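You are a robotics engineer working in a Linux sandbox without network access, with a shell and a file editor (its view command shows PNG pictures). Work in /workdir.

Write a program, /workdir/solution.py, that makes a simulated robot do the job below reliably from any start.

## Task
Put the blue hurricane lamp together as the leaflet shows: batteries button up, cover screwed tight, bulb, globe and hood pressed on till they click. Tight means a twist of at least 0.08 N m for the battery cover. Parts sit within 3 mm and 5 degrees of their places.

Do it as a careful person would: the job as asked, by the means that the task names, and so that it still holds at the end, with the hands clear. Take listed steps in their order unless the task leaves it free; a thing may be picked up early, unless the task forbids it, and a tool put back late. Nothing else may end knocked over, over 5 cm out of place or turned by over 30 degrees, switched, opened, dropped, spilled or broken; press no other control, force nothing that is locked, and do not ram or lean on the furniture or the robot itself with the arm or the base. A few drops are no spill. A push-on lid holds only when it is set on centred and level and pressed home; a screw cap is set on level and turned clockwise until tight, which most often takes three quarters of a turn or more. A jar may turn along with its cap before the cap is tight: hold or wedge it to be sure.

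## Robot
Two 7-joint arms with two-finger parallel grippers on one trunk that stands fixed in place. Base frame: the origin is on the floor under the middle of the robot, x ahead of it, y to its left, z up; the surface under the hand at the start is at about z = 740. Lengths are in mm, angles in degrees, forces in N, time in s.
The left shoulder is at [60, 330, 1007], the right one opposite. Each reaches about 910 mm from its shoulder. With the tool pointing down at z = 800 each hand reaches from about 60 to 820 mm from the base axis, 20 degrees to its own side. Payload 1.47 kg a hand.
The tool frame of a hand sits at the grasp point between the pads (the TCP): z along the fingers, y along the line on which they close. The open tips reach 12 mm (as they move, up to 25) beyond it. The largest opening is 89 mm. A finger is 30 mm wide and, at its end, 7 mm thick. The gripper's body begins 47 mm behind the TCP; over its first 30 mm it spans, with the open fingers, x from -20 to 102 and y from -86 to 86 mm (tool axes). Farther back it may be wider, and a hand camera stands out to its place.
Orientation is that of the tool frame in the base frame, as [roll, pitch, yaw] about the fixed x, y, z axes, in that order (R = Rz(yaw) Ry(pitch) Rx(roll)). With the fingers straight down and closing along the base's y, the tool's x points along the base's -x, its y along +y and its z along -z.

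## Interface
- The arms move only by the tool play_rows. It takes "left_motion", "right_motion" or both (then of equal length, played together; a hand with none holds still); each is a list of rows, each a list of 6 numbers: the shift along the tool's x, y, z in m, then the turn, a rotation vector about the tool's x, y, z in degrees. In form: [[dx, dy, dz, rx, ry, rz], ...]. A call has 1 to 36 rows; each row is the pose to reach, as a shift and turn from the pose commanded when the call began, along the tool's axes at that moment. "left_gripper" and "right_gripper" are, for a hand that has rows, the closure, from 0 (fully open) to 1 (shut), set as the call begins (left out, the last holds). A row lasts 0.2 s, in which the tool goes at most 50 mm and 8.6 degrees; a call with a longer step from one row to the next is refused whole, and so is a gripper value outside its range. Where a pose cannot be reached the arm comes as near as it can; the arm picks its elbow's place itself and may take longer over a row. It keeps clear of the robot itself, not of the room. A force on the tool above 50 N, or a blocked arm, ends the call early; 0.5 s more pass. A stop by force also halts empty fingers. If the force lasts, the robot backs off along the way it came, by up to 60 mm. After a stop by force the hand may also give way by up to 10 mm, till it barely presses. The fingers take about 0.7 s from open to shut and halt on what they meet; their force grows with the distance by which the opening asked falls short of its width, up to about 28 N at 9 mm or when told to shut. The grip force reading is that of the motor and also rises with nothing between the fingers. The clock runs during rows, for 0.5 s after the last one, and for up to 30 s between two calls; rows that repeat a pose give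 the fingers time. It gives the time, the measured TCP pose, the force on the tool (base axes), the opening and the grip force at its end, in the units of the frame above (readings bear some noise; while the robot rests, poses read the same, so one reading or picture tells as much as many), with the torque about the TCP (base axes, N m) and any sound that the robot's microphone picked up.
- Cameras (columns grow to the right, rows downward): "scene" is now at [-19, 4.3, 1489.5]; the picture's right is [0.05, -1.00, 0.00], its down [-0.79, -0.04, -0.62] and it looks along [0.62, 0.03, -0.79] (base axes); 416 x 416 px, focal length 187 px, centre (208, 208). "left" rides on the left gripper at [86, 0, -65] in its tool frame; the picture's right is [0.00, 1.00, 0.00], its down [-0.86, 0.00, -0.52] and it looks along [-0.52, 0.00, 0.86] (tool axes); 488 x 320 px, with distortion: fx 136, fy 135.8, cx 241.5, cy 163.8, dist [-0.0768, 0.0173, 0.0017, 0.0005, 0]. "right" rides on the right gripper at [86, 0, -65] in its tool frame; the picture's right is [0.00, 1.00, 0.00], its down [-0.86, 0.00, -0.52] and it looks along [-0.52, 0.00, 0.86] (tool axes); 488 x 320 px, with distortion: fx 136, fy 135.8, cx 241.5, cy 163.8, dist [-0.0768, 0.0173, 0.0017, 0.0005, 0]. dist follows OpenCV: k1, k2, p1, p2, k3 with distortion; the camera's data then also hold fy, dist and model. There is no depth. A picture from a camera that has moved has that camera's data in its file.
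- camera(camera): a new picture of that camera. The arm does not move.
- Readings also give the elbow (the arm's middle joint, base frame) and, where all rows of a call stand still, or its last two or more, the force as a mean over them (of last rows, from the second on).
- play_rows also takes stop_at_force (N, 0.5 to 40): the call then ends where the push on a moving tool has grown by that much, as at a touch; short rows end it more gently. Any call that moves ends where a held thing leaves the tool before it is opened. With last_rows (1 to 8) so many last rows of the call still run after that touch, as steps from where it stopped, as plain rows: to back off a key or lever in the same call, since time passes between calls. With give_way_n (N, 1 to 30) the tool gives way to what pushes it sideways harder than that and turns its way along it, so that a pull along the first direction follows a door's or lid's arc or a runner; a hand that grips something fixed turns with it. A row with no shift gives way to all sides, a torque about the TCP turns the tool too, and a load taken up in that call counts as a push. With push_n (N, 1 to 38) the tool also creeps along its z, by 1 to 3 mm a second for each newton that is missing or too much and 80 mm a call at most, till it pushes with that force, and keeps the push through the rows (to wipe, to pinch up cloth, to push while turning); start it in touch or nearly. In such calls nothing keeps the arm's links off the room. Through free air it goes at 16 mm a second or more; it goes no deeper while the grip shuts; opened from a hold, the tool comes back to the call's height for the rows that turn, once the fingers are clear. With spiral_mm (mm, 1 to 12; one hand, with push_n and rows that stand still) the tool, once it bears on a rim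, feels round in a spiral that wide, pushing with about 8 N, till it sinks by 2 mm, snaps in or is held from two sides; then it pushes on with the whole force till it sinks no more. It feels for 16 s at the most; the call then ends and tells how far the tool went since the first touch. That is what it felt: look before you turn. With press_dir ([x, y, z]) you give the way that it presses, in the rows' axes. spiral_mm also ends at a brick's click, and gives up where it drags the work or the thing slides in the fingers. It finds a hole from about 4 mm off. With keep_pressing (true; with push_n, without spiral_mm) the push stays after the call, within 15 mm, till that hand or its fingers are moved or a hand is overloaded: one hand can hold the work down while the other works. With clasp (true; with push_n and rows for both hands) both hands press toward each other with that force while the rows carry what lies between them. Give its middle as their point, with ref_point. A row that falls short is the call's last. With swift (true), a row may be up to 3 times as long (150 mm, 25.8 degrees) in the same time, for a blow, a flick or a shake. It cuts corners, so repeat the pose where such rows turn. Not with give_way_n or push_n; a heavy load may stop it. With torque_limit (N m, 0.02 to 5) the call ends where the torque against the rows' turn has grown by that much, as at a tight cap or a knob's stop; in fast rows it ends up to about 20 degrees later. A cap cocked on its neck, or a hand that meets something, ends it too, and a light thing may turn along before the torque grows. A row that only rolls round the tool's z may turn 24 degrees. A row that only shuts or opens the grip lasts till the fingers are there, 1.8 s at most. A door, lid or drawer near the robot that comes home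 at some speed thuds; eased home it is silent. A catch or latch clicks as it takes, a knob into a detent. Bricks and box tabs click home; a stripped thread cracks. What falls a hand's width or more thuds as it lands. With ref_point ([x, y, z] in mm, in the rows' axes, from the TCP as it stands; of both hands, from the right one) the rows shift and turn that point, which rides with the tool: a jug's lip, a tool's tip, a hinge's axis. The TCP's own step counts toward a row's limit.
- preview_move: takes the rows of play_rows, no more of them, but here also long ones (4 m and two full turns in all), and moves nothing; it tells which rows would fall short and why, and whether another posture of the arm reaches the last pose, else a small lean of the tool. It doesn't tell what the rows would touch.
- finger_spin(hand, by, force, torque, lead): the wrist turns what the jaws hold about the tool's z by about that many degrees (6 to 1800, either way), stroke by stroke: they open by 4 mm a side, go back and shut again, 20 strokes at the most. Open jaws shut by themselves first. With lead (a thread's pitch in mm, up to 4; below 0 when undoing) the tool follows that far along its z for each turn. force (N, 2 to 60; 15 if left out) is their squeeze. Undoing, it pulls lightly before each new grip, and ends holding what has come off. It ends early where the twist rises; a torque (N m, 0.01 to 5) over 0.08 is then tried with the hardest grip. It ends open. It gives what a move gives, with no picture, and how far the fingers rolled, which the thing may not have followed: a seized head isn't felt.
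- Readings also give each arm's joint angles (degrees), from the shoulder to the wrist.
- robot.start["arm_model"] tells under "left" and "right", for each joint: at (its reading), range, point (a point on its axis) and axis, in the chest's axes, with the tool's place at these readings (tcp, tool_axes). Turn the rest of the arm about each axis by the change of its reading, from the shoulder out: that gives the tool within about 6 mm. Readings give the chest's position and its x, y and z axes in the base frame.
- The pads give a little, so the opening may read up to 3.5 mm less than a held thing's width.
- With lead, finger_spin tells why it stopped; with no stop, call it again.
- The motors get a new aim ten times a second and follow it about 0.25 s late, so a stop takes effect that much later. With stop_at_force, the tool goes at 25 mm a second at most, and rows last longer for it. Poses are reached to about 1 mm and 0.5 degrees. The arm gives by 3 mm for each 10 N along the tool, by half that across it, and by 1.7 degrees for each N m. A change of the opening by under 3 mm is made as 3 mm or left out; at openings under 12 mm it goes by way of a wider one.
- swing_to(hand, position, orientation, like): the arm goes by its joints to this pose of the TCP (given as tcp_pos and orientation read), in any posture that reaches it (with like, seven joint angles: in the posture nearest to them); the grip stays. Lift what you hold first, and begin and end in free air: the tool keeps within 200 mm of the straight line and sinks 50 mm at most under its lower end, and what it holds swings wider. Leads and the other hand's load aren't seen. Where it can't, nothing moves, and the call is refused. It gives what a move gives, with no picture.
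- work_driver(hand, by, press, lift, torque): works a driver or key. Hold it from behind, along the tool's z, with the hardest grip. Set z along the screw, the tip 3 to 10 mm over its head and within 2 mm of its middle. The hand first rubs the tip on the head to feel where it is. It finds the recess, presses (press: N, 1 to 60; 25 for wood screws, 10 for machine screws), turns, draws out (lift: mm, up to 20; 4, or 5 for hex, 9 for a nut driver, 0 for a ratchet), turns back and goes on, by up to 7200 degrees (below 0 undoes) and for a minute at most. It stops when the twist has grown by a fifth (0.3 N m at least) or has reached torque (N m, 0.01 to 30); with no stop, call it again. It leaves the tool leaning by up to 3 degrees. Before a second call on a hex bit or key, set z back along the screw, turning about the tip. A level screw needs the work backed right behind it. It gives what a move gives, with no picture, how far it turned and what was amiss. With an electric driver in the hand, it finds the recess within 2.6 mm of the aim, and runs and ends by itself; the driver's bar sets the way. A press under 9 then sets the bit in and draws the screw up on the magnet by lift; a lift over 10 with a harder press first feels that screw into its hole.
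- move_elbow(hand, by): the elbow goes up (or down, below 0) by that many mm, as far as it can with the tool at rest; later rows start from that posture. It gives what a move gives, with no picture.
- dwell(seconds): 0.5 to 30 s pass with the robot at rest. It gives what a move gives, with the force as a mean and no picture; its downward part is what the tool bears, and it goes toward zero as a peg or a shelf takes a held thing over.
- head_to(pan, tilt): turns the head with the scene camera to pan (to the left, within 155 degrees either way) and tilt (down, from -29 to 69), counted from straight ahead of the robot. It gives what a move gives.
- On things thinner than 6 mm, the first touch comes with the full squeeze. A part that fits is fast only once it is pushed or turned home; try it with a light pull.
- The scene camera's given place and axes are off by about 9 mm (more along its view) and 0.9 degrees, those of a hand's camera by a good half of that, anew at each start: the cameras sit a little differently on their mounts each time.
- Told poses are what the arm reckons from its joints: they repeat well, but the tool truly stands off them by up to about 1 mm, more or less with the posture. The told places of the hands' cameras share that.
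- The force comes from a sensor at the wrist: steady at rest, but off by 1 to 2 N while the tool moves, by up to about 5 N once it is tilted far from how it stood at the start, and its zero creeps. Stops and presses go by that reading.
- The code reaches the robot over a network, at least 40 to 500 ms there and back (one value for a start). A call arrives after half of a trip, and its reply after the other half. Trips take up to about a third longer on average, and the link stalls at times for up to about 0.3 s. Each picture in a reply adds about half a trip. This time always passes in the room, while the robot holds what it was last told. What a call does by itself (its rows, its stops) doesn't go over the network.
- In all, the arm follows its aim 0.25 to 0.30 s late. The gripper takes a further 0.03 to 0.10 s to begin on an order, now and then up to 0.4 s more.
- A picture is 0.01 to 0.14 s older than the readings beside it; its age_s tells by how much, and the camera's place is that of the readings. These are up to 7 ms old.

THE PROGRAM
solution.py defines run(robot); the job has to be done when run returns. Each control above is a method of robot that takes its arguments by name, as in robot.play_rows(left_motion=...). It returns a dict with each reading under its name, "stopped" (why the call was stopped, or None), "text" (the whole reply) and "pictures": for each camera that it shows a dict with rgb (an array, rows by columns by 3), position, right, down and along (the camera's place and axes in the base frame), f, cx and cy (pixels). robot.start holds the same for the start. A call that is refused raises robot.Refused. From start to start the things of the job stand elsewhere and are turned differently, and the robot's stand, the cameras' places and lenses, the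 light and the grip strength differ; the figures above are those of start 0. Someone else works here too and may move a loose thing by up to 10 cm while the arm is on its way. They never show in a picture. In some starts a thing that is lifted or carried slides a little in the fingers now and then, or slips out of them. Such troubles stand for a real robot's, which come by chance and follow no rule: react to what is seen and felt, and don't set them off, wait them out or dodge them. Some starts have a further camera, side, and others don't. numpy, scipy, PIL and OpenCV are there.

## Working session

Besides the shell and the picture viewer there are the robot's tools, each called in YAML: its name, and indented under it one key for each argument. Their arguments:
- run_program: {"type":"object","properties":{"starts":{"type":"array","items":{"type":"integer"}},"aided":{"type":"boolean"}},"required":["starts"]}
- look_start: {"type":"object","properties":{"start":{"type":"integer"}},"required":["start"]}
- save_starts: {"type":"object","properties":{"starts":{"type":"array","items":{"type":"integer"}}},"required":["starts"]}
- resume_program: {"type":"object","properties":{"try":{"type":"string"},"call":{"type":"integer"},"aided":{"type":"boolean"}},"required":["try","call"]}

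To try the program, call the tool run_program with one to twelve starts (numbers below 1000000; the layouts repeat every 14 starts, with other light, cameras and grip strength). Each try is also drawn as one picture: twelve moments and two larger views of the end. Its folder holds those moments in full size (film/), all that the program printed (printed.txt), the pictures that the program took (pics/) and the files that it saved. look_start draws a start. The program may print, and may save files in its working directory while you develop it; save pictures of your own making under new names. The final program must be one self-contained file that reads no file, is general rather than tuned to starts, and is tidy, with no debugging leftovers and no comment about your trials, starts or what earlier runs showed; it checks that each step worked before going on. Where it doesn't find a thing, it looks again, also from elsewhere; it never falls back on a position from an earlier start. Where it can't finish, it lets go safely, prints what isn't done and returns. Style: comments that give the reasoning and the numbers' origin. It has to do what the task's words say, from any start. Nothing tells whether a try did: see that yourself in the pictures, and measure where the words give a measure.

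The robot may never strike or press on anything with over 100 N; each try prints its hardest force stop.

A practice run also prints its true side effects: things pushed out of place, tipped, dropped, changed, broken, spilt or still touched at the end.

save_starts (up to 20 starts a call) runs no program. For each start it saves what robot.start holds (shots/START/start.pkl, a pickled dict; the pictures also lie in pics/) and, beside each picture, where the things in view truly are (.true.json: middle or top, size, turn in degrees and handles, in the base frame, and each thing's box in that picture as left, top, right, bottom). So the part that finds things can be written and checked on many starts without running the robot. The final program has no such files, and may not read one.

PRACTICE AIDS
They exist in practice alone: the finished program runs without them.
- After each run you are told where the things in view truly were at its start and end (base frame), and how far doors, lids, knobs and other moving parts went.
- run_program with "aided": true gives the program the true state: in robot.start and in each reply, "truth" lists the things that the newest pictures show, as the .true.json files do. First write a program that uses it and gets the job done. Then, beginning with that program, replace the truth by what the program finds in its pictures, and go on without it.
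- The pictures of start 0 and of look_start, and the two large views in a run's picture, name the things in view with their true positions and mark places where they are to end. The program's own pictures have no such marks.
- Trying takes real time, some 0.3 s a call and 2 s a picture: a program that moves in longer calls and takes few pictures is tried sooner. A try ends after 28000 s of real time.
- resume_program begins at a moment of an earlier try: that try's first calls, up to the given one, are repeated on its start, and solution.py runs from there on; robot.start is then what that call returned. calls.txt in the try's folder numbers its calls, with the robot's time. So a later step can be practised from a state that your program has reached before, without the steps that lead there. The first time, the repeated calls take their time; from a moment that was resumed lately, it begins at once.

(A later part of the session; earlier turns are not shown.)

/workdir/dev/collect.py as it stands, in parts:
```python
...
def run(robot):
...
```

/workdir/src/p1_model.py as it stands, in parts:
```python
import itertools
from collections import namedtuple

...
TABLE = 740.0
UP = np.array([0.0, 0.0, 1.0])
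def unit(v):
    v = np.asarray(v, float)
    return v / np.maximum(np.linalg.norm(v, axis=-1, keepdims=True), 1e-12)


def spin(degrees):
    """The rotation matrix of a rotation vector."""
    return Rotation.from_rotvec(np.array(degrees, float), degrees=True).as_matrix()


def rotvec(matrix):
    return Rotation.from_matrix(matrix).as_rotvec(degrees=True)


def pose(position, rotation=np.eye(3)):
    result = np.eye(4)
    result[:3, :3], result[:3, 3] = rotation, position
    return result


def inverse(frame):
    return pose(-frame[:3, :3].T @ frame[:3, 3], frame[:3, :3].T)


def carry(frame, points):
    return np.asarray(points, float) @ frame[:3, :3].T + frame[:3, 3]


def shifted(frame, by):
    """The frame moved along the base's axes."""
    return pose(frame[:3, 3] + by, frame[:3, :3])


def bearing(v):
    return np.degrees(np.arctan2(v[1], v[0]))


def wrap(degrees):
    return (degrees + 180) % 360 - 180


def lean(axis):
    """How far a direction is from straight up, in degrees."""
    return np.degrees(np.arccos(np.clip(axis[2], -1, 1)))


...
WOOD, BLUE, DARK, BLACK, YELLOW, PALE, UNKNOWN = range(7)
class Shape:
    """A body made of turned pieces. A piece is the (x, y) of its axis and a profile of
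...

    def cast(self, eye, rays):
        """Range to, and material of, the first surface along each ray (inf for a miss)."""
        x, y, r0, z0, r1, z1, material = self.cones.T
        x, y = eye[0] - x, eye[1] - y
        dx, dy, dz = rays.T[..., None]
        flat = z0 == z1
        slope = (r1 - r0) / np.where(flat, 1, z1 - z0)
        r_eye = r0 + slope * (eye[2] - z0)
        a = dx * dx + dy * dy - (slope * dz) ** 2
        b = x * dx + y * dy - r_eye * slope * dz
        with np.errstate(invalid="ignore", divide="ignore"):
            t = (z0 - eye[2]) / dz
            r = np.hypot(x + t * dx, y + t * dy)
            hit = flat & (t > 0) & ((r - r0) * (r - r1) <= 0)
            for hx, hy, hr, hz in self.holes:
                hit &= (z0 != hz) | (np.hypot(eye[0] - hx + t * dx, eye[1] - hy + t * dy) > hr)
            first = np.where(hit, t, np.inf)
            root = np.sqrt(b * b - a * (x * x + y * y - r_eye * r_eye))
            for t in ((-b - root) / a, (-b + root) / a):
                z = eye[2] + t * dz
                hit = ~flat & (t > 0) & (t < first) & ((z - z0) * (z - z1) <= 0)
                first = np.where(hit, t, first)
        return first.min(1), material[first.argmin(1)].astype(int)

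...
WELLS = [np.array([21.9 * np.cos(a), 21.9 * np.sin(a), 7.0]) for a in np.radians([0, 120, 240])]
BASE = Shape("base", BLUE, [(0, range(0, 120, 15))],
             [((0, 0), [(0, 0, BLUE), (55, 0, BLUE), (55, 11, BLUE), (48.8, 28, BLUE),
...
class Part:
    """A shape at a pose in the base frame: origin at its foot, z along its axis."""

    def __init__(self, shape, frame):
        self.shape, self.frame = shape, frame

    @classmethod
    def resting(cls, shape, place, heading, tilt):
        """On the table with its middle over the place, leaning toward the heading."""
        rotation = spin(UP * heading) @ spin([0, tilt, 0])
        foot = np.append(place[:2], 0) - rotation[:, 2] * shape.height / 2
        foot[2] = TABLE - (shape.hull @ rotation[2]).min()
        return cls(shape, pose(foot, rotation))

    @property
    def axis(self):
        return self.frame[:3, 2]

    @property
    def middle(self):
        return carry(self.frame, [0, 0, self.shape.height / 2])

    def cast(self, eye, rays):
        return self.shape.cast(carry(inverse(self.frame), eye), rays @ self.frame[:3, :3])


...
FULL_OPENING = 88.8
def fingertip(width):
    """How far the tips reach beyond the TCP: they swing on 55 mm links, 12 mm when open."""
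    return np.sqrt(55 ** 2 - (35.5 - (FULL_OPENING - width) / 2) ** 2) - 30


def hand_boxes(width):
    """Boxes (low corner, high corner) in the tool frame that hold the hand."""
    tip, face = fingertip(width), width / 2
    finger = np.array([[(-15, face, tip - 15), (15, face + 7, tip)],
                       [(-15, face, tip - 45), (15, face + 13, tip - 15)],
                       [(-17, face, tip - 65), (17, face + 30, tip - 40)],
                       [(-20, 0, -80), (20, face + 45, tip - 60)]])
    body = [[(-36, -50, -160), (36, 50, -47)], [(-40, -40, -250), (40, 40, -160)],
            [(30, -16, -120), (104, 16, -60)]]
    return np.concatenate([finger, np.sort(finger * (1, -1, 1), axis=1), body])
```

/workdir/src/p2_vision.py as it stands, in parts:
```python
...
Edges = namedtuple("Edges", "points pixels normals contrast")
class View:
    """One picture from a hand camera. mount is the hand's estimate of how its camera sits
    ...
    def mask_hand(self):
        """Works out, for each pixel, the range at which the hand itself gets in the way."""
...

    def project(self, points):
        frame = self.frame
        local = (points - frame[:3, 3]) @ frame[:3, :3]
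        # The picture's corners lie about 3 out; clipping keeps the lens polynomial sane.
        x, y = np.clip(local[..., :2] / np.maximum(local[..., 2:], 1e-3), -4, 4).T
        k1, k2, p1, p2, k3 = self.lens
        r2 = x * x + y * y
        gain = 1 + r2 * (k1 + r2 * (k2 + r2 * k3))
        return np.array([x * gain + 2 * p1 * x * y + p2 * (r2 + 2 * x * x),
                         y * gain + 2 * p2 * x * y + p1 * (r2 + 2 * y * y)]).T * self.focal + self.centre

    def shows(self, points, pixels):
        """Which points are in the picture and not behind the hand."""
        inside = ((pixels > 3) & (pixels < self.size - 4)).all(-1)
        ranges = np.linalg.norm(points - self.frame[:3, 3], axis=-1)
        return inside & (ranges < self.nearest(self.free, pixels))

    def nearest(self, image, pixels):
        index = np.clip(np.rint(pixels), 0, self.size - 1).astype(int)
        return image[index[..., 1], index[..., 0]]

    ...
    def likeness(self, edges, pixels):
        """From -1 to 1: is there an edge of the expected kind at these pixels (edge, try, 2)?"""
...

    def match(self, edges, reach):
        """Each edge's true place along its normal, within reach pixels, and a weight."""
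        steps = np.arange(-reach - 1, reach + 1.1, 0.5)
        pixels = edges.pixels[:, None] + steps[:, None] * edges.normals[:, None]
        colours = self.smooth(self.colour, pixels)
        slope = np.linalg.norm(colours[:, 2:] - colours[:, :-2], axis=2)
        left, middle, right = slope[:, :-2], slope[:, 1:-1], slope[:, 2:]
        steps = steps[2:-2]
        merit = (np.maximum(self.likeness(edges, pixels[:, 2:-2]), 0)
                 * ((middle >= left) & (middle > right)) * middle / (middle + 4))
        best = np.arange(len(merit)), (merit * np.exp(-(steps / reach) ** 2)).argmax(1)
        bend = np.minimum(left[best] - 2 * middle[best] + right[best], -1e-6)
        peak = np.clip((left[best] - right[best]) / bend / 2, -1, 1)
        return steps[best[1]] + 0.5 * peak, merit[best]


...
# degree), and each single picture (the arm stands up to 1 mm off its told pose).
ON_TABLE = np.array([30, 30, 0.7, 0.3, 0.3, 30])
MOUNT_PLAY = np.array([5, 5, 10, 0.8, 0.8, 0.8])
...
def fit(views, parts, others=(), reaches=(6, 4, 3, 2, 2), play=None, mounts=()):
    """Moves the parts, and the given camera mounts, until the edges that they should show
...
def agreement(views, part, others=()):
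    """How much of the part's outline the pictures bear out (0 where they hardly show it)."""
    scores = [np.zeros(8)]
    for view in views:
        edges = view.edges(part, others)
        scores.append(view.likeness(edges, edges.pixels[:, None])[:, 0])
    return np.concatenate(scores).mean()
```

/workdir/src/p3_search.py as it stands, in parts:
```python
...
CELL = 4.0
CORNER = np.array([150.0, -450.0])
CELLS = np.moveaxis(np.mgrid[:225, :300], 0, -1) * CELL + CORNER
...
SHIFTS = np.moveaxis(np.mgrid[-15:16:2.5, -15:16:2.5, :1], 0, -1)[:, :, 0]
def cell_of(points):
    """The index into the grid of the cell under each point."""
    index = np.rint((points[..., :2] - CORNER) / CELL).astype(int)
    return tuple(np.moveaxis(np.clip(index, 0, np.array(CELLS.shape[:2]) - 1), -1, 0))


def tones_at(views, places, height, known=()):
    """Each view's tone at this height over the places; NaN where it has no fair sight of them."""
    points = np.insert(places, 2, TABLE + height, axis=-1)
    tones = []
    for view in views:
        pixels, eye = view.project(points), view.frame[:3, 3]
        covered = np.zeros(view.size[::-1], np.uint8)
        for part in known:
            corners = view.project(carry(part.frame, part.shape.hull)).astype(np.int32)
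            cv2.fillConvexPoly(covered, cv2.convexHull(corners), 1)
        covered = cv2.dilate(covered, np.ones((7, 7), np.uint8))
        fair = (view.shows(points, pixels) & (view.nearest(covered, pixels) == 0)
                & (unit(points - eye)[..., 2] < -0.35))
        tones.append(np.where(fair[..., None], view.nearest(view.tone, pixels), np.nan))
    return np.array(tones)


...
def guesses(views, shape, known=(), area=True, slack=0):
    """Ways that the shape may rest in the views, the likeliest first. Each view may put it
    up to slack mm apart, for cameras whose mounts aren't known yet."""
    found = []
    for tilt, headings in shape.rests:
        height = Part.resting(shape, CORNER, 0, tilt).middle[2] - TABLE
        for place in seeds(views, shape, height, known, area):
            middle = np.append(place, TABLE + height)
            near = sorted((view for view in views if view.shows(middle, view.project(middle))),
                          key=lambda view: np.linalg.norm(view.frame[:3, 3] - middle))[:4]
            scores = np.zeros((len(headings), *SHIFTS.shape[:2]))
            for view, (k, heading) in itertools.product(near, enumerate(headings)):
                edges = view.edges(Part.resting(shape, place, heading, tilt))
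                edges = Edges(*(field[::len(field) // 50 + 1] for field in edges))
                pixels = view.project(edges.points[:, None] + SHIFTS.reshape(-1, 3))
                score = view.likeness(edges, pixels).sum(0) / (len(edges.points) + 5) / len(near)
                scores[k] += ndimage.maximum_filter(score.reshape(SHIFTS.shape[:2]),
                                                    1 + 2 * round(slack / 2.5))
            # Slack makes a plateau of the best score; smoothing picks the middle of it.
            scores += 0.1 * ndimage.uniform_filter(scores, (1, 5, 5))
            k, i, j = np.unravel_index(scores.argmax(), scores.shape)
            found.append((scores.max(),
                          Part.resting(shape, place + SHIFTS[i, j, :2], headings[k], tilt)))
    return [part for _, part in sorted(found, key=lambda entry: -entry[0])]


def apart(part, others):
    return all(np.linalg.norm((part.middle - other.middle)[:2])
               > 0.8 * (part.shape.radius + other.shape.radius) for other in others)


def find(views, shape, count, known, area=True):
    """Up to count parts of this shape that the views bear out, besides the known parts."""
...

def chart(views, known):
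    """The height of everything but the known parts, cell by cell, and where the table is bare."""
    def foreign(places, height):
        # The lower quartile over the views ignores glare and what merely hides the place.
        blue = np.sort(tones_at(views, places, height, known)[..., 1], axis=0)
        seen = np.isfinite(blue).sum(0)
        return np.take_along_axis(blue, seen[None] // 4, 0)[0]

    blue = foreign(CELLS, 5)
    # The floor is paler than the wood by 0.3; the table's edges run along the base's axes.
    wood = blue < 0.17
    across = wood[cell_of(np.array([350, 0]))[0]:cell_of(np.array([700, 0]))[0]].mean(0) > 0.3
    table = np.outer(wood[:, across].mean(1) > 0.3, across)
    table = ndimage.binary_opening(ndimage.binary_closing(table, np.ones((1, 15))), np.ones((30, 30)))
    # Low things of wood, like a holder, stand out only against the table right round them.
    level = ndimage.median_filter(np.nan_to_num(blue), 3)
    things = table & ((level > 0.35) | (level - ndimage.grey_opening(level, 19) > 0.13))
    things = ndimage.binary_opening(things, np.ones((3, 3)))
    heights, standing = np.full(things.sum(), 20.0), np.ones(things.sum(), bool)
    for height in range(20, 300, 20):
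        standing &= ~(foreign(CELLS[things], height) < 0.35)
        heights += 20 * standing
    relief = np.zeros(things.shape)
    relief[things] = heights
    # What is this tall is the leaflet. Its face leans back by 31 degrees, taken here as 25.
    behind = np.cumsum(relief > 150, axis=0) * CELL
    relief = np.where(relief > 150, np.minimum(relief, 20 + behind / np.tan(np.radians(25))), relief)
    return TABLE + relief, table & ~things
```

View /workdir/view/a.png

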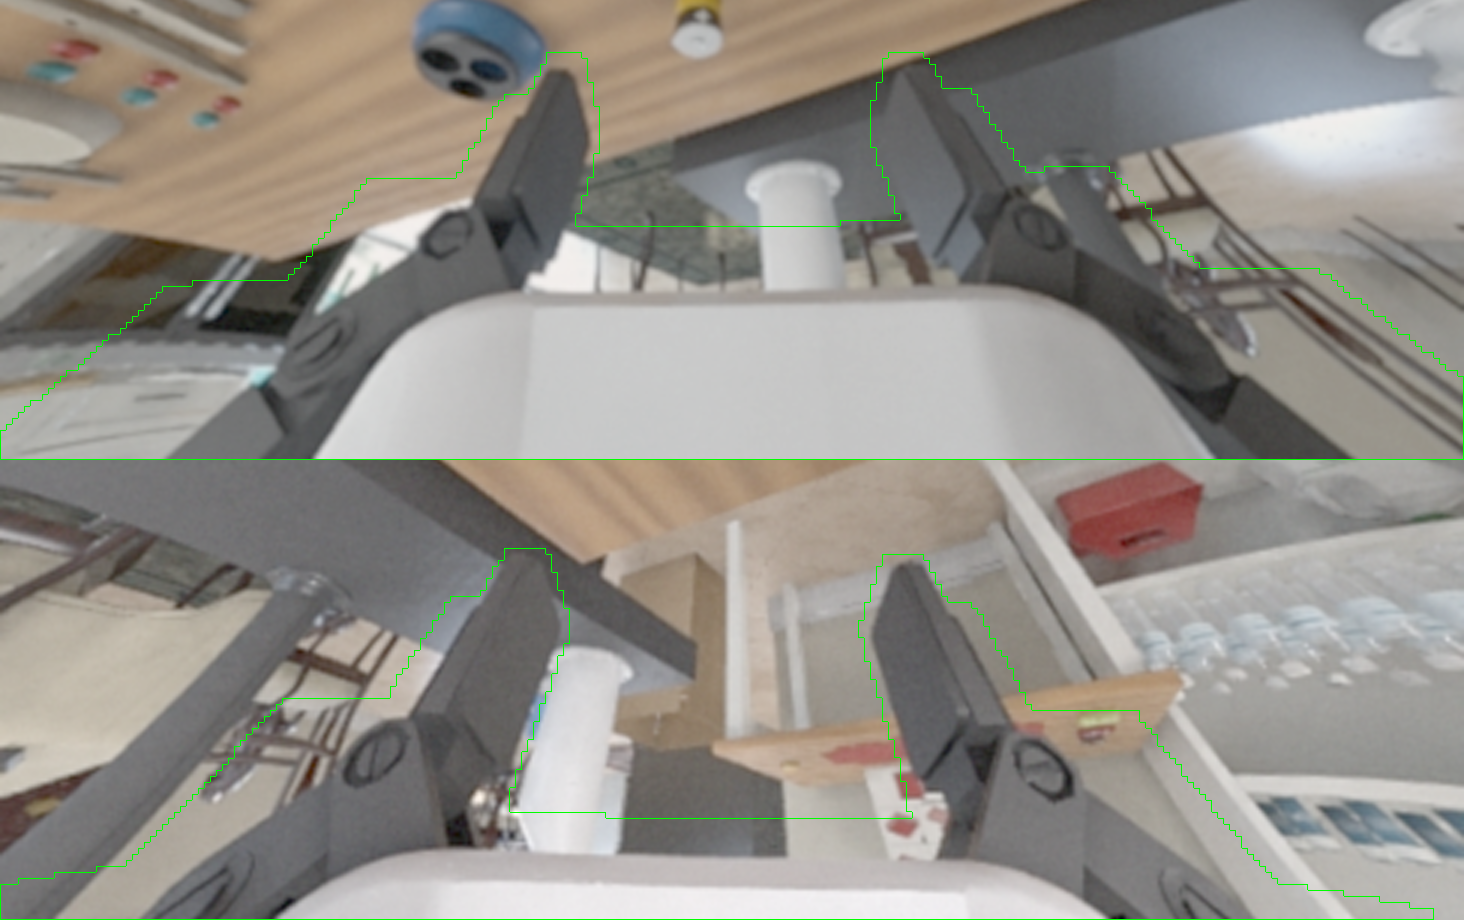

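```bash
cd /workdir && python3 - <<'EOF'
s=open('src/p1_model.py').read()
s=s.replace('BASE = Shape("base", BLUE, [(0, range(0, 120, 15))],','BASE = Shape("base", BLUE, [(0, range(0, 360, 15))],')
a=s.index('def hand_boxes')
s=s[:a]+'''def hand_boxes(width):
    """Boxes (low corner, high corner) in the tool frame that hold the hand; the camera last."""
    tip, face = fingertip(width), width / 2
    finger = np.array([[(-15, face, tip - 15), (15, face + 7, tip)],
                       [(-15, face, tip - 45), (15, face + 13, tip - 15)],
                       [(-16, face, tip - 60), (16, face + 22, tip - 38)],
                       [(-17, face, tip - 70), (17, face + 35, tip - 50)],
                       [(-18, 0, -90), (18, face + 43, tip - 64)]])
    body = [[(-36, -50, -160), (36, 50, -47)], [(-45, -45, -290), (45, 45, -160)],
            [(30, -16, -120), (104, 16, -60)]]
    return np.concatenate([finger, np.sort(finger * (1, -1, 1), axis=1), body])


@functools.cache
def hand_points(width):
    """Points on the faces of those boxes, at most 8 mm apart."""
    points = []
    for low, high in hand_boxes(width):
        axes = [np.linspace(a, b, int((b - a) // 8) + 2) for a, b in zip(low, high)]
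        grid = np.stack(np.meshgrid(*axes), -1).reshape(-1, 3)
        points.append(grid[((grid == low) | (grid == high)).any(1)])
    return np.vstack(points)
'''
s=s.replace("import itertools\n","import functools\nimport itertools\n")
s=s.replace('''    def cast(self, eye, rays):
        return self.shape.cast(''','''    @property
    def hull(self):
        return carry(self.frame, self.shape.hull)

    def cast(self, eye, rays):
        return self.shape.cast(''')
open('src/p1_model.py','w').write(s)

s=open('src/p2_vision.py').read()
s=s.replace("ON_TABLE = np.array([30, 30, 0.7, 0.3, 0.3, 30])","ON_TABLE = np.array([30, 30, 0.02, 0.01, 0.01, 30])")
s=s.replace('''    def project(self, points):''','''    def cover(self, parts):
        """The pixels that the parts take up, with a fringe."""
        covered = np.zeros(self.size[::-1], np.uint8)
        for part in parts:
            corners = self.project(part.hull).astype(np.int32)
            cv2.fillConvexPoly(covered, cv2.convexHull(corners), 1)
        return cv2.dilate(covered, np.ones((7, 7), np.uint8)) > 0

    def project(self, points):''')
open('src/p2_vision.py','w').write(s)

s=open('src/p3_search.py').read()
a=s.index('        covered = np.zeros(view.size'); b=s.index('                & (unit(points - eye)')
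s=s[:a]+'        fair = (view.shows(points, pixels) & ~view.nearest(view.cover(known), pixels)\n'+s[b:]
s=s.replace("height = Part.resting(shape, CORNER, 0, tilt).middle[2] - TABLE","height = min(Part.resting(shape, CORNER, 0, tilt).middle[2] - TABLE, 25)")
a=s.index('def chart(')
s=s[:a]+'''def blueness(views, places, height, known=()):
    """How far from wood the places look: the lower quartile over the views, which ignores
    glare and whatever merely hides a place from some side. NaN where nothing is seen."""
    blue = np.sort(tones_at(views, places, height, known)[..., 1], axis=0)
    return np.take_along_axis(blue, np.isfinite(blue).sum(0)[None] // 4, 0)[0]


def table_top(views):
    """The table's cells. Its edges run along the base's axes; the floor is bluer by 0.3."""
    wood = blueness(views, CELLS, 0) < 0.17
    near = (350 < CELLS[:, 0, 0]) & (CELLS[:, 0, 0] < 700)
    table = np.zeros(wood.shape, bool)
    columns = longest_run(wood[near].mean(0) > 0.25)
    table[longest_run(wood[:, columns].mean(1) > 0.25), columns] = True
    return table


def longest_run(flags):
    labels, _ = ndimage.label(ndimage.median_filter(flags, 9))
    runs = ndimage.find_objects(labels) or [(slice(0, 0),)]
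    return max(runs, key=lambda run: run[0].stop - run[0].start)[0]


def survey_relief(views, table, known):
    """The height of whatever stands on the table besides the known parts, cell by cell."""
    level = ndimage.median_filter(np.nan_to_num(blueness(views, CELLS, 5, known)), 3)
    # Low things of wood, like a holder, stand out only against the table right round them.
    things = table & ((level > 0.35) | (level - ndimage.grey_opening(level, 19) > 0.13))
    things = ndimage.binary_opening(things, np.ones((3, 3)))
    # A thing goes up for as long as the views see no wood past it.
    relief, standing = np.where(things, 20.0, 0), np.ones(things.sum(), bool)
    for height in range(20, 300, 20):
        standing &= blueness(views, CELLS[things], height, known) > 0.35
        relief[things] += 20 * standing
    # What is this tall is the leaflet. Its face leans back by 31 degrees, taken here as 25.
    face = 20 + np.cumsum(relief > 150, axis=0) * CELL / np.tan(np.radians(25))
    return TABLE + np.where(relief > 150, np.minimum(relief, face), relief)


class Terrain:
    """What the hand has to keep clear of, as a map of heights."""

    def __init__(self, relief, parts):
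        heights = relief.copy()
        for part in parts:
            near = np.linalg.norm(CELLS - part.middle[:2], axis=-1) < 70
            eye = part.middle + 5000 * UP
            rays = unit(np.insert(CELLS[near], 2, part.middle[2], axis=1) - eye)
            heights[near] = np.maximum(heights[near], eye[2] + part.cast(eye, rays)[0] * rays[:, 2])
        # Widened by 8, 16 and 28 mm: the least room that will do, fair room, and room to travel.
        self.tight, self.fair, self.wide = (
            cv2.dilate(heights, cv2.getStructuringElement(cv2.MORPH_ELLIPSE, (size, size)))
            for size in (5, 9, 15))

    def crowding(self, points):
        """The cost of putting a body's points there: 0 with room all round, inf with none."""
        cells, heights = cell_of(points), points[:, 2]
        if (heights < self.tight[cells] + 1).any():
            return np.inf
        return sum(float((heights < level[cells]).any()) for level in (self.fair, self.wide))

    def lift(self, points):
        """How far a body's points must rise to travel: 20 mm over all that is known, and
        over the height of a loose part (66 mm) that someone may have put in the way."""
        floor = np.maximum(self.wide[cell_of(points)] + 20, TABLE + 75)
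        return (floor - points[:, 2]).max()
'''
open('src/p3_search.py','w').write(s)
EOF
cat > src/p4_arm.py <<'EOF'


# ------------------------------------------------------------------------------ the arms

DOWN = np.diag([1.0, -1.0, -1.0])
GIVE = 0.6  # mm per N by which a blocked tool lags behind its aim, as measured


class Setback(Exception):
    """A step went otherwise than planned: look again and retry."""


def facing(place, camera, tilt=(0, 0, 0)):
    """A tool pose with the fingers down and the camera at this bearing, then tilted."""
    return pose(place, spin(tilt) @ spin(UP * camera) @ DOWN)


def between(start, end, step, turn):
    """Poses along the straight way from start to end, at most step mm and turn degrees apart."""
    shift, rotation = end[:3, 3] - start[:3, 3], rotvec(end[:3, :3] @ start[:3, :3].T)
    count = int(max(np.linalg.norm(shift) / step, np.linalg.norm(rotation) / turn)) + 1
    return [pose(start[:3, 3] + share * shift, spin(share * rotation) @ start[:3, :3])
            for share in np.arange(1, count + 1) / count]


class Arm:
    """One arm. Moves are reckoned from the measured pose, so no error builds up."""

    def __init__(self, robot, hand):
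        self.robot, self.hand, self.readings = robot, hand, dict(robot.start)
        self.side = 1 if hand == "left" else -1
        self.shoulder = np.array([60, 330 * self.side, 1007])
        # High up on its own side of the work, which lies a little left of the robot's middle.
        self.home = facing([380, 75 + 405 * self.side, 1090], -90 * self.side)
        self.mount = np.zeros(6)
        self.grip = None

    def read(self, name):
        return np.array(self.readings[f"{self.hand}_{name}"], float)

    @property
    def tool(self):
        turn = Rotation.from_euler("xyz", self.read("orientation"), degrees=True)
        return pose(self.read("tcp_pos"), turn.as_matrix())

    @property
    def load(self):
        return Part(self.grip.shape, self.tool @ self.grip.held)

    def call(self, control, **arguments):
        reply = getattr(self.robot, control)(**arguments)
        self.readings.update(reply)
        return reply

    def look(self):
        picture = self.call("camera", camera=self.hand)["pictures"][self.hand]
        return View(picture, self.tool, float(self.read("width")), self.mount)

    # ---- reach

    def wrist(self, tool):
        """From the shoulder to where the last joint's axis passes the one before it."""
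        return tool[:3, 3] - 247 * tool[:3, 2] - self.shoulder

    def attitude(self, tool):
        """The tool's tilt from straight down (a rotation vector) and its twist, which is 0
        with the camera facing away from the shoulder, in the middle of the last joint's range."""
        tilt = unit(np.cross(-UP, tool[:3, 2])) * lean(-tool[:3, 2])
        return tilt, wrap(bearing(spin(-tilt) @ tool[:3, 0]) - bearing(self.wrist(tool)))

    def strain(self, tool):
        """A cost that grows toward the limits of the arm, inf beyond them. By the arm's model
        the sixth joint lies 76 mm off the tool's axis and at most 649 mm from the shoulder."""
        wrist, slope = self.wrist(tool), lean(-tool[:3, 2])
        stretch = np.hypot(wrist @ tool[:3, 2], np.linalg.norm(np.cross(wrist, tool[:3, 2])) - 76)
        if stretch > 640 or slope > 65:
            return np.inf
        twist = abs(self.attitude(tool)[1])
        return ((stretch - 450) / 150) ** 4 + (twist / 120) ** 4 + (slope / 50) ** 2 \
            if twist < 155 else np.inf

    def route(self, start, goal, terrain, body):
        """The corners of a way to the goal, high enough for the body (points in the tool
        frame). Tilt and twist change evenly, so the wrist never winds through its limit."""
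        (tilt0, twist0), (tilt1, twist1) = self.attitude(start), self.attitude(goal)
        way = []
        count = int(abs(twist1 - twist0) / 45 + np.linalg.norm(goal[:3, 3] - start[:3, 3]) / 200)
        for share in np.linspace(0, 1, count + 2):
            place = start[:3, 3] + share * (goal[:3, 3] - start[:3, 3])
            tilt = tilt0 + share * (tilt1 - tilt0)
            outward = bearing(self.wrist(facing(place, 0, tilt)))
            way.append(facing(place, outward + twist0 + share * (twist1 - twist0), tilt))
        lifts = [(terrain.lift(carry(tool, body)), tool[2, 3])
                 for a, b in zip(way, way[1:]) for tool in [a, *between(a, b, 20, 8)]]
        floor = max([height + lift for lift, height in lifts if lift > 0], default=0)
        return [shifted(tool, UP * max(floor - tool[2, 3], 0)) for tool in way] + [goal]

    def rows(self, poses):
        here = inverse(self.tool)
        return {f"{self.hand}_motion": [[*(step[:3, 3] / 1000).tolist(), *rotvec(step[:3, :3]).tolist()]
                                        for step in (here @ tool for tool in poses)]}

    def can_follow(self, corners):
        try:
            return "every row is in reach" in self.robot.preview_move(**self.rows(corners))["text"]
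        except self.robot.Refused:
            return False

    # ---- moves

    def play(self, poses, **options):
        """Plays the poses as rows; tells why they were stopped, if they were."""
        reply = self.call("play_rows", **self.rows(poses), **options)
        if self.grip and self.read("width") < self.grip.width - 6:
            name, self.grip = self.grip.shape.name, None
            raise Setback(f"the {name} has slipped out of the {self.hand} hand")
        return reply["stopped"]

    def follow(self, corners):
        """Through free air, in steps well under a row's limits of 50 mm and 8.6 degrees."""
        poses = [tool for a, b in zip([self.tool, *corners], corners) for tool in between(a, b, 35, 7)]
        for first in range(0, len(poses), 30):
            stretch = poses[first:first + 30]
            stopped = self.play(between(self.tool, stretch[0], 40, 8) + stretch[1:] + stretch[-1:])
            if stopped or np.linalg.norm(self.tool[:3, 3] - stretch[-1][:3, 3]) > 12:
                raise Setback(f"the {self.hand} arm fell short ({stopped or 'out of reach'})")

    def feel(self, goal, step=5, force=5):
        """Moves toward the goal no farther than to a touch; tells whether there was one."""
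        poses = between(self.tool, goal, step, 4)
        return any(self.play(poses[first:first + 30], stop_at_force=force)
                   for first in range(0, len(poses), 30))

    def rise(self, height):
        self.play(between(self.tool, shifted(self.tool, UP * height), 15, 7))

    def bearing_force(self):
        """The upward force on the tool at rest. Only its changes in one posture are reliable."""
        self.play([self.tool] * 2)
        return self.read("mean force")[2]

    def ease(self, free):
        """Takes the push off the work, given what the sensor read in free air; otherwise the
        hand would spring down as it opens."""
        self.rise(GIVE * np.clip(self.bearing_force() - free, 0, 30))

    def set_opening(self, width):
        self.grip = None
        self.play([self.tool], **{f"{self.hand}_gripper": 1 - width / FULL_OPENING})

    def reset_posture(self):
        """At home, brings the elbow back up: long rows leave it wherever they happen to."""
        angles = Rotation.from_matrix(self.home[:3, :3]).as_euler("xyz", degrees=True)
        for raised in (0, 20, 40):
            try:
                return self.call("swing_to", hand=self.hand, orientation=angles.tolist(),
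                                 position=(self.home[:3, 3] + UP * raised).tolist(),
                                 like=[0, 0, 0, 110, 0, 70, -90])
            except self.robot.Refused:
                continue
EOF
grep -n "every row\|fall short" -r runs/01[3-9]*/printed.txt | head -5; grep -h "mean" runs/01[6-9]*/printed.txt | head -5 | cut -c1-400; tail -5 runs/019*/printed.txt | cut -c1-600
```

```text
runs/015_start0/printed.txt:1:-20 0.43395233154296875 every row is in reach ['stopped', 'text', 'every row is in reach', 'truth', 'pictures']
runs/015_start0/printed.txt:2:-110 0.13080072402954102 every row is in reach ['stopped', 'text', 'every row is in reach', 'truth', 'pictures']
runs/015_start0/printed.txt:3:-200 0.3836240768432617 left hand would fall short: row 6 (row 6: the arm is stretched; short by 18.0 mm and 17.0 degrees; no clear posture reaches the last pose from here; it does with the tool turned by [-10.0, -28.0, 0.0] degrees about the base axes) ['stopped', 'text', 'left hand would fall short', 'truth', 'pictures']
runs/015_start0/printed.txt:4:90 0.5240862369537354 left hand would fall short: row 4, 5, 6 (row 4: joint 7 at its end (1 is at the shoulder); short by 9.0 mm and 14.0 degrees; another posture of the arm reaches the last pose) ['stopped', 'text', 'left hand would fall short', 'truth', 'pictures']
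runs/015_start0/printed.txt:5:170 0.5062811374664307 left hand would fall short: row 3, 4, 5, 6 (row 3: joint 7 at its end (1 is at the shoulder); short by 11.0 mm and 21.0 degrees; no clear posture reaches the last pose from here; it does with the tool turned by [-5.0, -30.0, 0.0] degrees about the base axes) ['stopped', 'text', 'left hand would fall short', 'truth', 'pictures']
   truth battery cover [535.0, 63.0, 803.0] -148.0 0 [770.0, 836.0]
#11 219.4 dwell right at [535.6  62.3 845.8] d [0. 0. 0.] ang 0.0 F [-0.4, 0.2, 0.0] M [0.02, -0.02, -0.09] w 31.5 g 27.8 j [ 38  36   1  87  -1  58 -32] 
#12 222.0 move left at [ 706.7  396.7 1063.5] d [-163.3   -3.2  -36.6] ang 0.4 F [-0.2, -0.1, 0.2] M [-0.04, -0.04, 0.0] w 42.1 g 0.0 j [ 163  -56 -122   23  -48  109 -176] ['left hand out of reach, approached as far as the arm can: row 8 (row 8: joint 7 at its end (1 is at the shoulder); short by 14.0 mm and 0.0 degrees)']
#13 223.3 zero left at [ 706.3  399.3 1063.5] d [-163.7   -0.6  -36.6] ang 0.3 F [-0.7, 0.6, 0.2] M [-0.09, -0.11, 0.0] w 42.1 g 0.0 j [ 163  -56 -122   24  -48  109 -176] 
#14 226.1 move left at [ 406.2  399.4 1062. ] d [-163.8   -0.5  -38.1] ang 0.5 F [-0.5, 0.6, 0.4] M [-0.09, -0.08, 0.0] w 42.1 g 0.0 j [  70  -55  -50  122  -40   98 -151] 
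```

```bash
cd /workdir && python3 - <<'EOF'
s=open('src/p2_vision.py').read()
s=s.replace('''    def match(self, edges, reach):''','''    def scan(self, edges, shifts):
        """The edges' mean likeness with their part moved by each of the shifts."""
        edges = Edges(*(field[::len(field) // 50 + 1] for field in edges))
        pixels = self.project(edges.points[:, None] + shifts.reshape(-1, 3))
        scores = self.likeness(edges, pixels).sum(0) / (len(edges.points) + 5)
        return scores.reshape(shifts.shape[:-1])

    def match(self, edges, reach):''')
open('src/p2_vision.py','w').write(s)
s=open('src/p3_search.py').read()
a=s.index('                edges = view.edges(Part.resting(shape, place, heading, tilt))'); b=s.index('            # Slack makes')
s=s[:a]+'''                score = view.scan(view.edges(Part.resting(shape, place, heading, tilt)), SHIFTS)
                scores[k] += ndimage.maximum_filter(score, 1 + 2 * round(slack / 2.5)) / len(near)
'''+s[b:]
s=s.replace('''def blueness(views''','''def oddness(views''').replace('blueness(','oddness(')
s=s.replace('''    blue = np.sort(tones_at(views, places, height, known)[..., 1], axis=0)
    return np.take_along_axis(blue, np.isfinite(blue).sum(0)[None] // 4, 0)[0]''','''    _, blue, green = np.moveaxis(tones_at(views, places, height, known), -1, 0)
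    odd = np.sort(np.maximum(blue, green - 0.2), axis=0)
    return np.take_along_axis(odd, np.isfinite(odd).sum(0)[None] // 4, 0)[0]''')
open('src/p3_search.py','w').write(s)
EOF
cat > src/p5_plan.py <<'EOF'


# ------------------------------------------------------------------------------ grips

# held is the part's frame in the tool frame, with its x on the side where the pads have
# their bulk; width is the opening on the part, opening that on the way there.
Grip = namedtuple("Grip", "shape held width opening")


def both_ways(grip):
    """The grip, and the same with the camera on the other side."""
    return [grip, grip._replace(held=pose([0, 0, 0], spin(180 * UP)) @ grip.held)]


def from_above(shape, width, opening, tips, aside=0):
    """Along the part's axis, with the fingertips so far over its foot and aside of the axis."""
    return both_ways(Grip(shape, pose([-aside, 0, fingertip(width) + tips], DOWN), width, opening))


def from_the_side(shape, width, opening, slant, height, depth, by_the_ends=False):
    """With the tool slanted from the part's axis, pinching it at this height; the pads'
    foremost corner reaches depth beyond the axis. By the ends, the fingers close along it."""
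    sine, cosine = np.sin(np.radians(slant)), np.cos(np.radians(slant))
    # The pinch moves toward the foremost corner of the 30 mm pad as the tool slants.
    x = -12 * cosine
    z = fingertip(width) - (depth - (15 - abs(x)) * abs(cosine)) / sine
    rotation = spin([0, slant, 0]) @ DOWN @ spin([90 * by_the_ends, 0, 0])
    return both_ways(Grip(shape, pose([x, 0, z] - height * rotation[:, 2], rotation), width, opening))


# seat: the height of the part's foot over the lamp's when it is home; rim: that at which it
# lands if it misses. grips serve to put it on; spares only to move or turn it on the table.
# A lying part is taken at a slant of 50 degrees, so that the hand leans by 40 degrees on the
# table and by 50 over the lamp, and needs no second grip to stand it up.
Step = namedtuple("Step", "shape seat rim grips spares")
BATTERY_IN = Step(
    # The wells leave 5 mm between batteries: the fingers pass the others 4 mm farther out.
    BATTERY, 7, 40, from_above(BATTERY, 32.8, 48, tips=40, aside=4),
    [grip for slant, height in ((50, 45), (70, 30), (90, 30), (110, 30), (130, 15))
     for grip in from_the_side(BATTERY, 32.8, 50, slant, height, 13)])
# The cover is too wide for the hand: it is held by the socket, clear of the ring round that.
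COVER_ON = Step(COVER, 30, 40, from_above(COVER, 31, 48, tips=52), [])
BULB_ON = Step(
    BULB, 84.5, 96,
    from_the_side(BULB, 22.5, 42, 50, 36, 9) + from_above(BULB, 22.5, 42, tips=24),
    [grip for slant in (50, 70, 90, 110, 130) for grip in from_the_side(BULB, 22.5, 42, slant, 34, 9)]
    + [grip for slant in (60, 75, 90, 105, 120)
       for grip in from_the_side(BULB, 51, 68, slant, 25.5, 9, by_the_ends=True)])
GLOBE_ON = Step(
    GLOBE, 73.5, 80,
    from_the_side(GLOBE, 58, 78, 50, 59, 16) + from_above(GLOBE, 58, 78, tips=52),
    [grip for slant, height in ((70, 45), (90, 42), (110, 40), (130, 26))
     for grip in from_the_side(GLOBE, 58, 78, slant, height, 16)])
HOOD_ON = Step(HOOD, 151, 158, from_above(HOOD, 33.4, 50, tips=24), [])
LEAFLET = [BATTERY_IN] * 3 + [COVER_ON, BULB_ON, GLOBE_ON, HOOD_ON]


def turns(frame):
    """A round part's frame in all its equivalent turns about its axis."""
    return [frame @ pose([0, 0, 0], spin(UP * angle)) for angle in range(0, 360, 15)]


def body(grip):
    """The hand with a part in it, as points in the tool frame."""
    return np.vstack([hand_points(grip.width), carry(grip.held, grip.shape.hull)])


def above(tool, terrain, points):
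    """The tool raised straight up until the points are free to travel."""
    return shifted(tool, UP * max(terrain.lift(carry(tool, points)), 0))


# ------------------------------------------------------------------------------ planning

# One way to have the hand at a part: its cost, the part's frame and the tool's pose.
Hold = namedtuple("Hold", "cost frame tool")
Errand = namedtuple("Errand", "cost arm grip pick put")


def holds(arm, grip, frames, terrain):
    """The cheapest ways for the arm to hold a part at one of these frames."""
    hand = np.vstack([hand_points(grip.width), hand_points(grip.opening)])
    found = []
    for frame in frames:
        tool = frame @ inverse(grip.held)
        cost = arm.strain(tool)
        if cost < np.inf:
            cost = max(cost, arm.strain(shifted(tool, 70 * UP))) + terrain.crowding(carry(tool, hand))
            found.append(Hold(cost, frame, tool))
    return sorted((hold for hold in found if hold.cost < np.inf), key=lambda hold: hold.cost)


def feasible(arm, stops, terrain):
    """Whether the robot itself says that the arm can go down to each (tool pose, body) in
    turn, and on a little, since the last look shifts a pose by some millimetres."""
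    corners = [arm.tool]
    for tool, points in stops:
        hover = shifted(tool, UP * max(terrain.lift(carry(tool, points)), 70))
        outward = 5 * unit(arm.wrist(tool) * (1, 1, 0))
        corners += arm.route(corners[-1], hover, terrain, points) + [shifted(tool, outward), hover]
    return arm.can_follow(corners[1:])
EOF
cat > src/p6_job.py <<'EOF'


# ------------------------------------------------------------------------------ the job

# Nothing on the table is taller than the leaflet (265 mm), so this is safe before any look.
UNSEEN = np.full(CELLS.shape[:2], TABLE + 270)
# How freely a part may sit otherwise in the hand than it was last known to (tool axes):
# the jaws centre and square it, but it can slide and swivel between the pads.
IN_HAND = np.array([3, 0.3, 3, 0.5, 4, 0.5])
# Where each hand looks from: x, y from the middle of the work toward its side, and twist.
VANTAGES = [(540, 230, 90), (610, 80, 0), (510, 0, -80), (560, 160, -130)]
SETBACKS_PER_STEP = 6


class Job:
    def __init__(self, robot):
        self.arms = [Arm(robot, "left"), Arm(robot, "right")]
        self.to_do = list(LEAFLET)
        self.wells = [pose(well, spin(UP * bearing(well))) for well in WELLS]
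        self.lamp, self.loose = Part(BASE, np.eye(4)), []
        self.relief, self.table = UNSEEN, None
        self.calibrated = self.surveyed = False
        self.setbacks = 0

    @property
    def parts(self):
        return [self.lamp, *self.loose]

    @property
    def holder(self):
        return next((arm for arm in self.arms if arm.grip), None)

    def terrain(self, without=None):
        return Terrain(self.relief, [part for part in self.parts if part is not without])

    def travel(self, arm, goal, terrain=None):
        points = body(arm.grip) if arm.grip else hand_points(round(float(arm.read("width"))))
        arm.follow(arm.route(arm.tool, goal, terrain or self.terrain(), points))

    def go_home(self, arm):
        self.travel(arm, arm.home)
        if not arm.grip:
            arm.reset_posture()

    # ---- finding things

    def tour(self, arm, lap):
        """Pictures of the table from above; each further lap takes them from elsewhere."""
        views, terrain = [], Terrain(UNSEEN, [])
        points = body(arm.grip) if arm.grip else hand_points(FULL_OPENING)
        for x, y, twist in VANTAGES:
            place = np.array([x - 70 * lap, 90 + y * arm.side, 1060])
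            camera = bearing(place - arm.shoulder) + twist * arm.side * (-1) ** lap
            # The camera looks 31 degrees off the fingers; the tilt takes back some of that.
            goal = above(facing(place, camera, spin(UP * camera) @ [0, -10, 0]), terrain, points)
            way = arm.route(arm.tool, goal, terrain, points)
            if arm.can_follow(way):
                arm.follow(way)
                views.append(arm.look())
                if arm.grip:
                    views[-1].free[views[-1].cover([arm.load])] = 0
        self.go_home(arm)
        return views

    def calibrate(self, views):
        """Finds how the cameras sit on their mounts from the three large blue parts, which
        must come out at the same places on the table in all pictures."""
        mounts, marks = [arm.mount for arm in self.arms], []
        for mount in mounts:
            mount[:] = 0
        for shape in (BASE, COVER, HOOD):
            marks += [part for part in guesses(views, shape, marks, slack=5) if apart(part, marks)][:1]
        fit(views, marks, reaches=(10, 8, 8, 6, 6, 4, 4, 3), mounts=mounts)
        for view in views:
            view.mask_hand()

    def survey(self):
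        """Finds the lamp, the loose parts and what else is on the table."""
        for arm in self.arms:
            if self.table is None:
                arm.reset_posture()
            else:
                self.go_home(arm)
        wanted = Counter(step.shape for step in self.to_do[bool(self.holder):])
        views = []
        for lap in range(3):
            for arm in self.arms:
                views += self.tour(arm, lap)
            if not self.calibrated:
                self.calibrate(views)
            table = table_top(views)
            lamps = find(views, self.lamp.shape, 1, [], table)
            found = list(lamps)
            # The large and the colourful first: they then explain part of the pictures.
            for shape in (COVER, HOOD, BATTERY, GLOBE, BULB):
                if wanted[shape]:
                    found += find(views, shape, wanted[shape], found, table)
            if lamps and len(found) == 1 + wanted.total():
                break
        if not lamps:
            raise Setback("the lamp's base is not to be seen")
        fit(views, found, reaches=(3, 2, 2),
            mounts=[] if self.calibrated else [arm.mount for arm in self.arms])
        self.lamp, *self.loose = found
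        self.table, self.relief = table, survey_relief(views, table, found)
        self.calibrated = self.surveyed = True

    def check_surroundings(self, view, known):
        """Any part close by and in plain view has to be where it was last seen."""
        for part in self.parts:
            sight = part.middle - view.frame[:3, 3]
            if np.linalg.norm(sight) < 300 and view.shows(part.hull, view.project(part.hull)).all():
                edges = view.edges(part, known)
                if len(edges.points) > 30 and view.scan(edges, SHIFTS[4:-4, 4:-4]).max() < 0.25:
                    raise Setback(f"the {part.shape.name} is no longer where it was")

    def sight(self, arm, part=None):
        """Corrects the place of a part on the table, and that of the one in the hand, from
        one picture: the camera's own error is then the same for both."""
        view, load = arm.look(), arm.load if arm.grip else None
        targets = [target for target in (part, load) if target]
        others = [other for other in self.parts if other is not part]
        fit([view], targets, others, reaches=(9, 6, 4, 3, 2),
            play={load: (arm.tool[:3, :3], IN_HAND)})
        if load:
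            arm.grip = arm.grip._replace(held=inverse(arm.tool) @ load.frame)
        if part and agreement([view], part, targets + others) < 0.45:
            raise Setback(f"the {part.shape.name} is no longer where it was")
        self.check_surroundings(view, targets + others)

    # ---- choosing what to do

    def seats(self, step):
        if step.shape is BATTERY:
            return [self.lamp.frame @ well for well in self.wells]
        return turns(shifted(self.lamp.frame, UP * step.seat))

    def best_first(self, options):
        """By cost; after setbacks with some chance in it, so as not to repeat the same try."""
        chance = np.random.default_rng(self.setbacks).random(len(options)) * self.setbacks
        return [options[k] for k in np.argsort([option.cost for option in options] + chance)]

    def errands(self, part, step, terrain, puts):
        """Ways for one arm to take the part and put it straight on the lamp."""
        return [Errand(pick.cost + put.cost, arm, grip, pick, put)
                for (arm, k), options in puts.items() if options
                for grip in [step.grips[k]]
                for pick in holds(arm, grip, turns(part.frame), terrain)[:4] for put in options[:4]]

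    def puts(self, step):
        terrain = self.terrain(without=self.lamp)
        return {(arm, k): holds(arm, grip, self.seats(step), terrain)
                for arm in self.arms for k, grip in enumerate(step.grips)}

    def stopovers(self, step, terrain):
        """Poses on bare table, where both arms reach well, each with the cost of going on
        from there. If the part can't go on directly, more upright counts as progress."""
        room = ndimage.distance_transform_edt(self.table & (terrain.tight <= TABLE)) * CELL
        merit = np.minimum(room, 90) - 0.25 * np.linalg.norm(CELLS - (500, 20), axis=-1)
        merit[room < np.hypot(step.shape.radius, step.shape.height / 2) + 10] = -np.inf
        puts, found = self.puts(step), []
        while merit.max() > -np.inf and len(found) < 60:
            place = CELLS.reshape(-1, 2)[merit.argmax()]
            merit[np.linalg.norm(CELLS - place, axis=-1) < 70] = -np.inf
            for tilt, headings in step.shape.rests:
                # The bulb won't stand on its pin.
                if tilt < 180 and (tilt or step.shape is not BULB):
                    for heading in headings[::2]:
                        part = Part.resting(step.shape, place, heading, tilt)
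                        costs = [errand.cost for errand in self.errands(part, step, terrain, puts)]
                        found.append((min(costs, default=100 + tilt), part))
        return found

    def set_downs(self, arm, grip, stopovers, terrain):
        return [hold._replace(cost=hold.cost + onward) for onward, part in stopovers
                for hold in holds(arm, grip, turns(part.frame), terrain)[:1]]

    def choose(self, step):
        """The part to fetch and how: straight to the lamp if possible, else to a stopover."""
        parts = [part for part in self.loose if part.shape is step.shape]
        if not parts:
            raise Setback(f"the {step.shape.name} is not to be seen")
        whole = self.terrain()
        for plan in (self.direct, self.indirect):
            options = {errand: part for part in parts for errand in plan(part, step)}
            for errand in self.best_first(list(options))[:20]:
                if feasible(errand.arm, [(errand.pick.tool, hand_points(errand.grip.opening)),
                                         (errand.put.tool, body(errand.grip))], whole):
                    return options[errand], errand
        raise Setback(f"neither hand can take the {step.shape.name} as it lies")
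EOF
```

```text
(no output)
```

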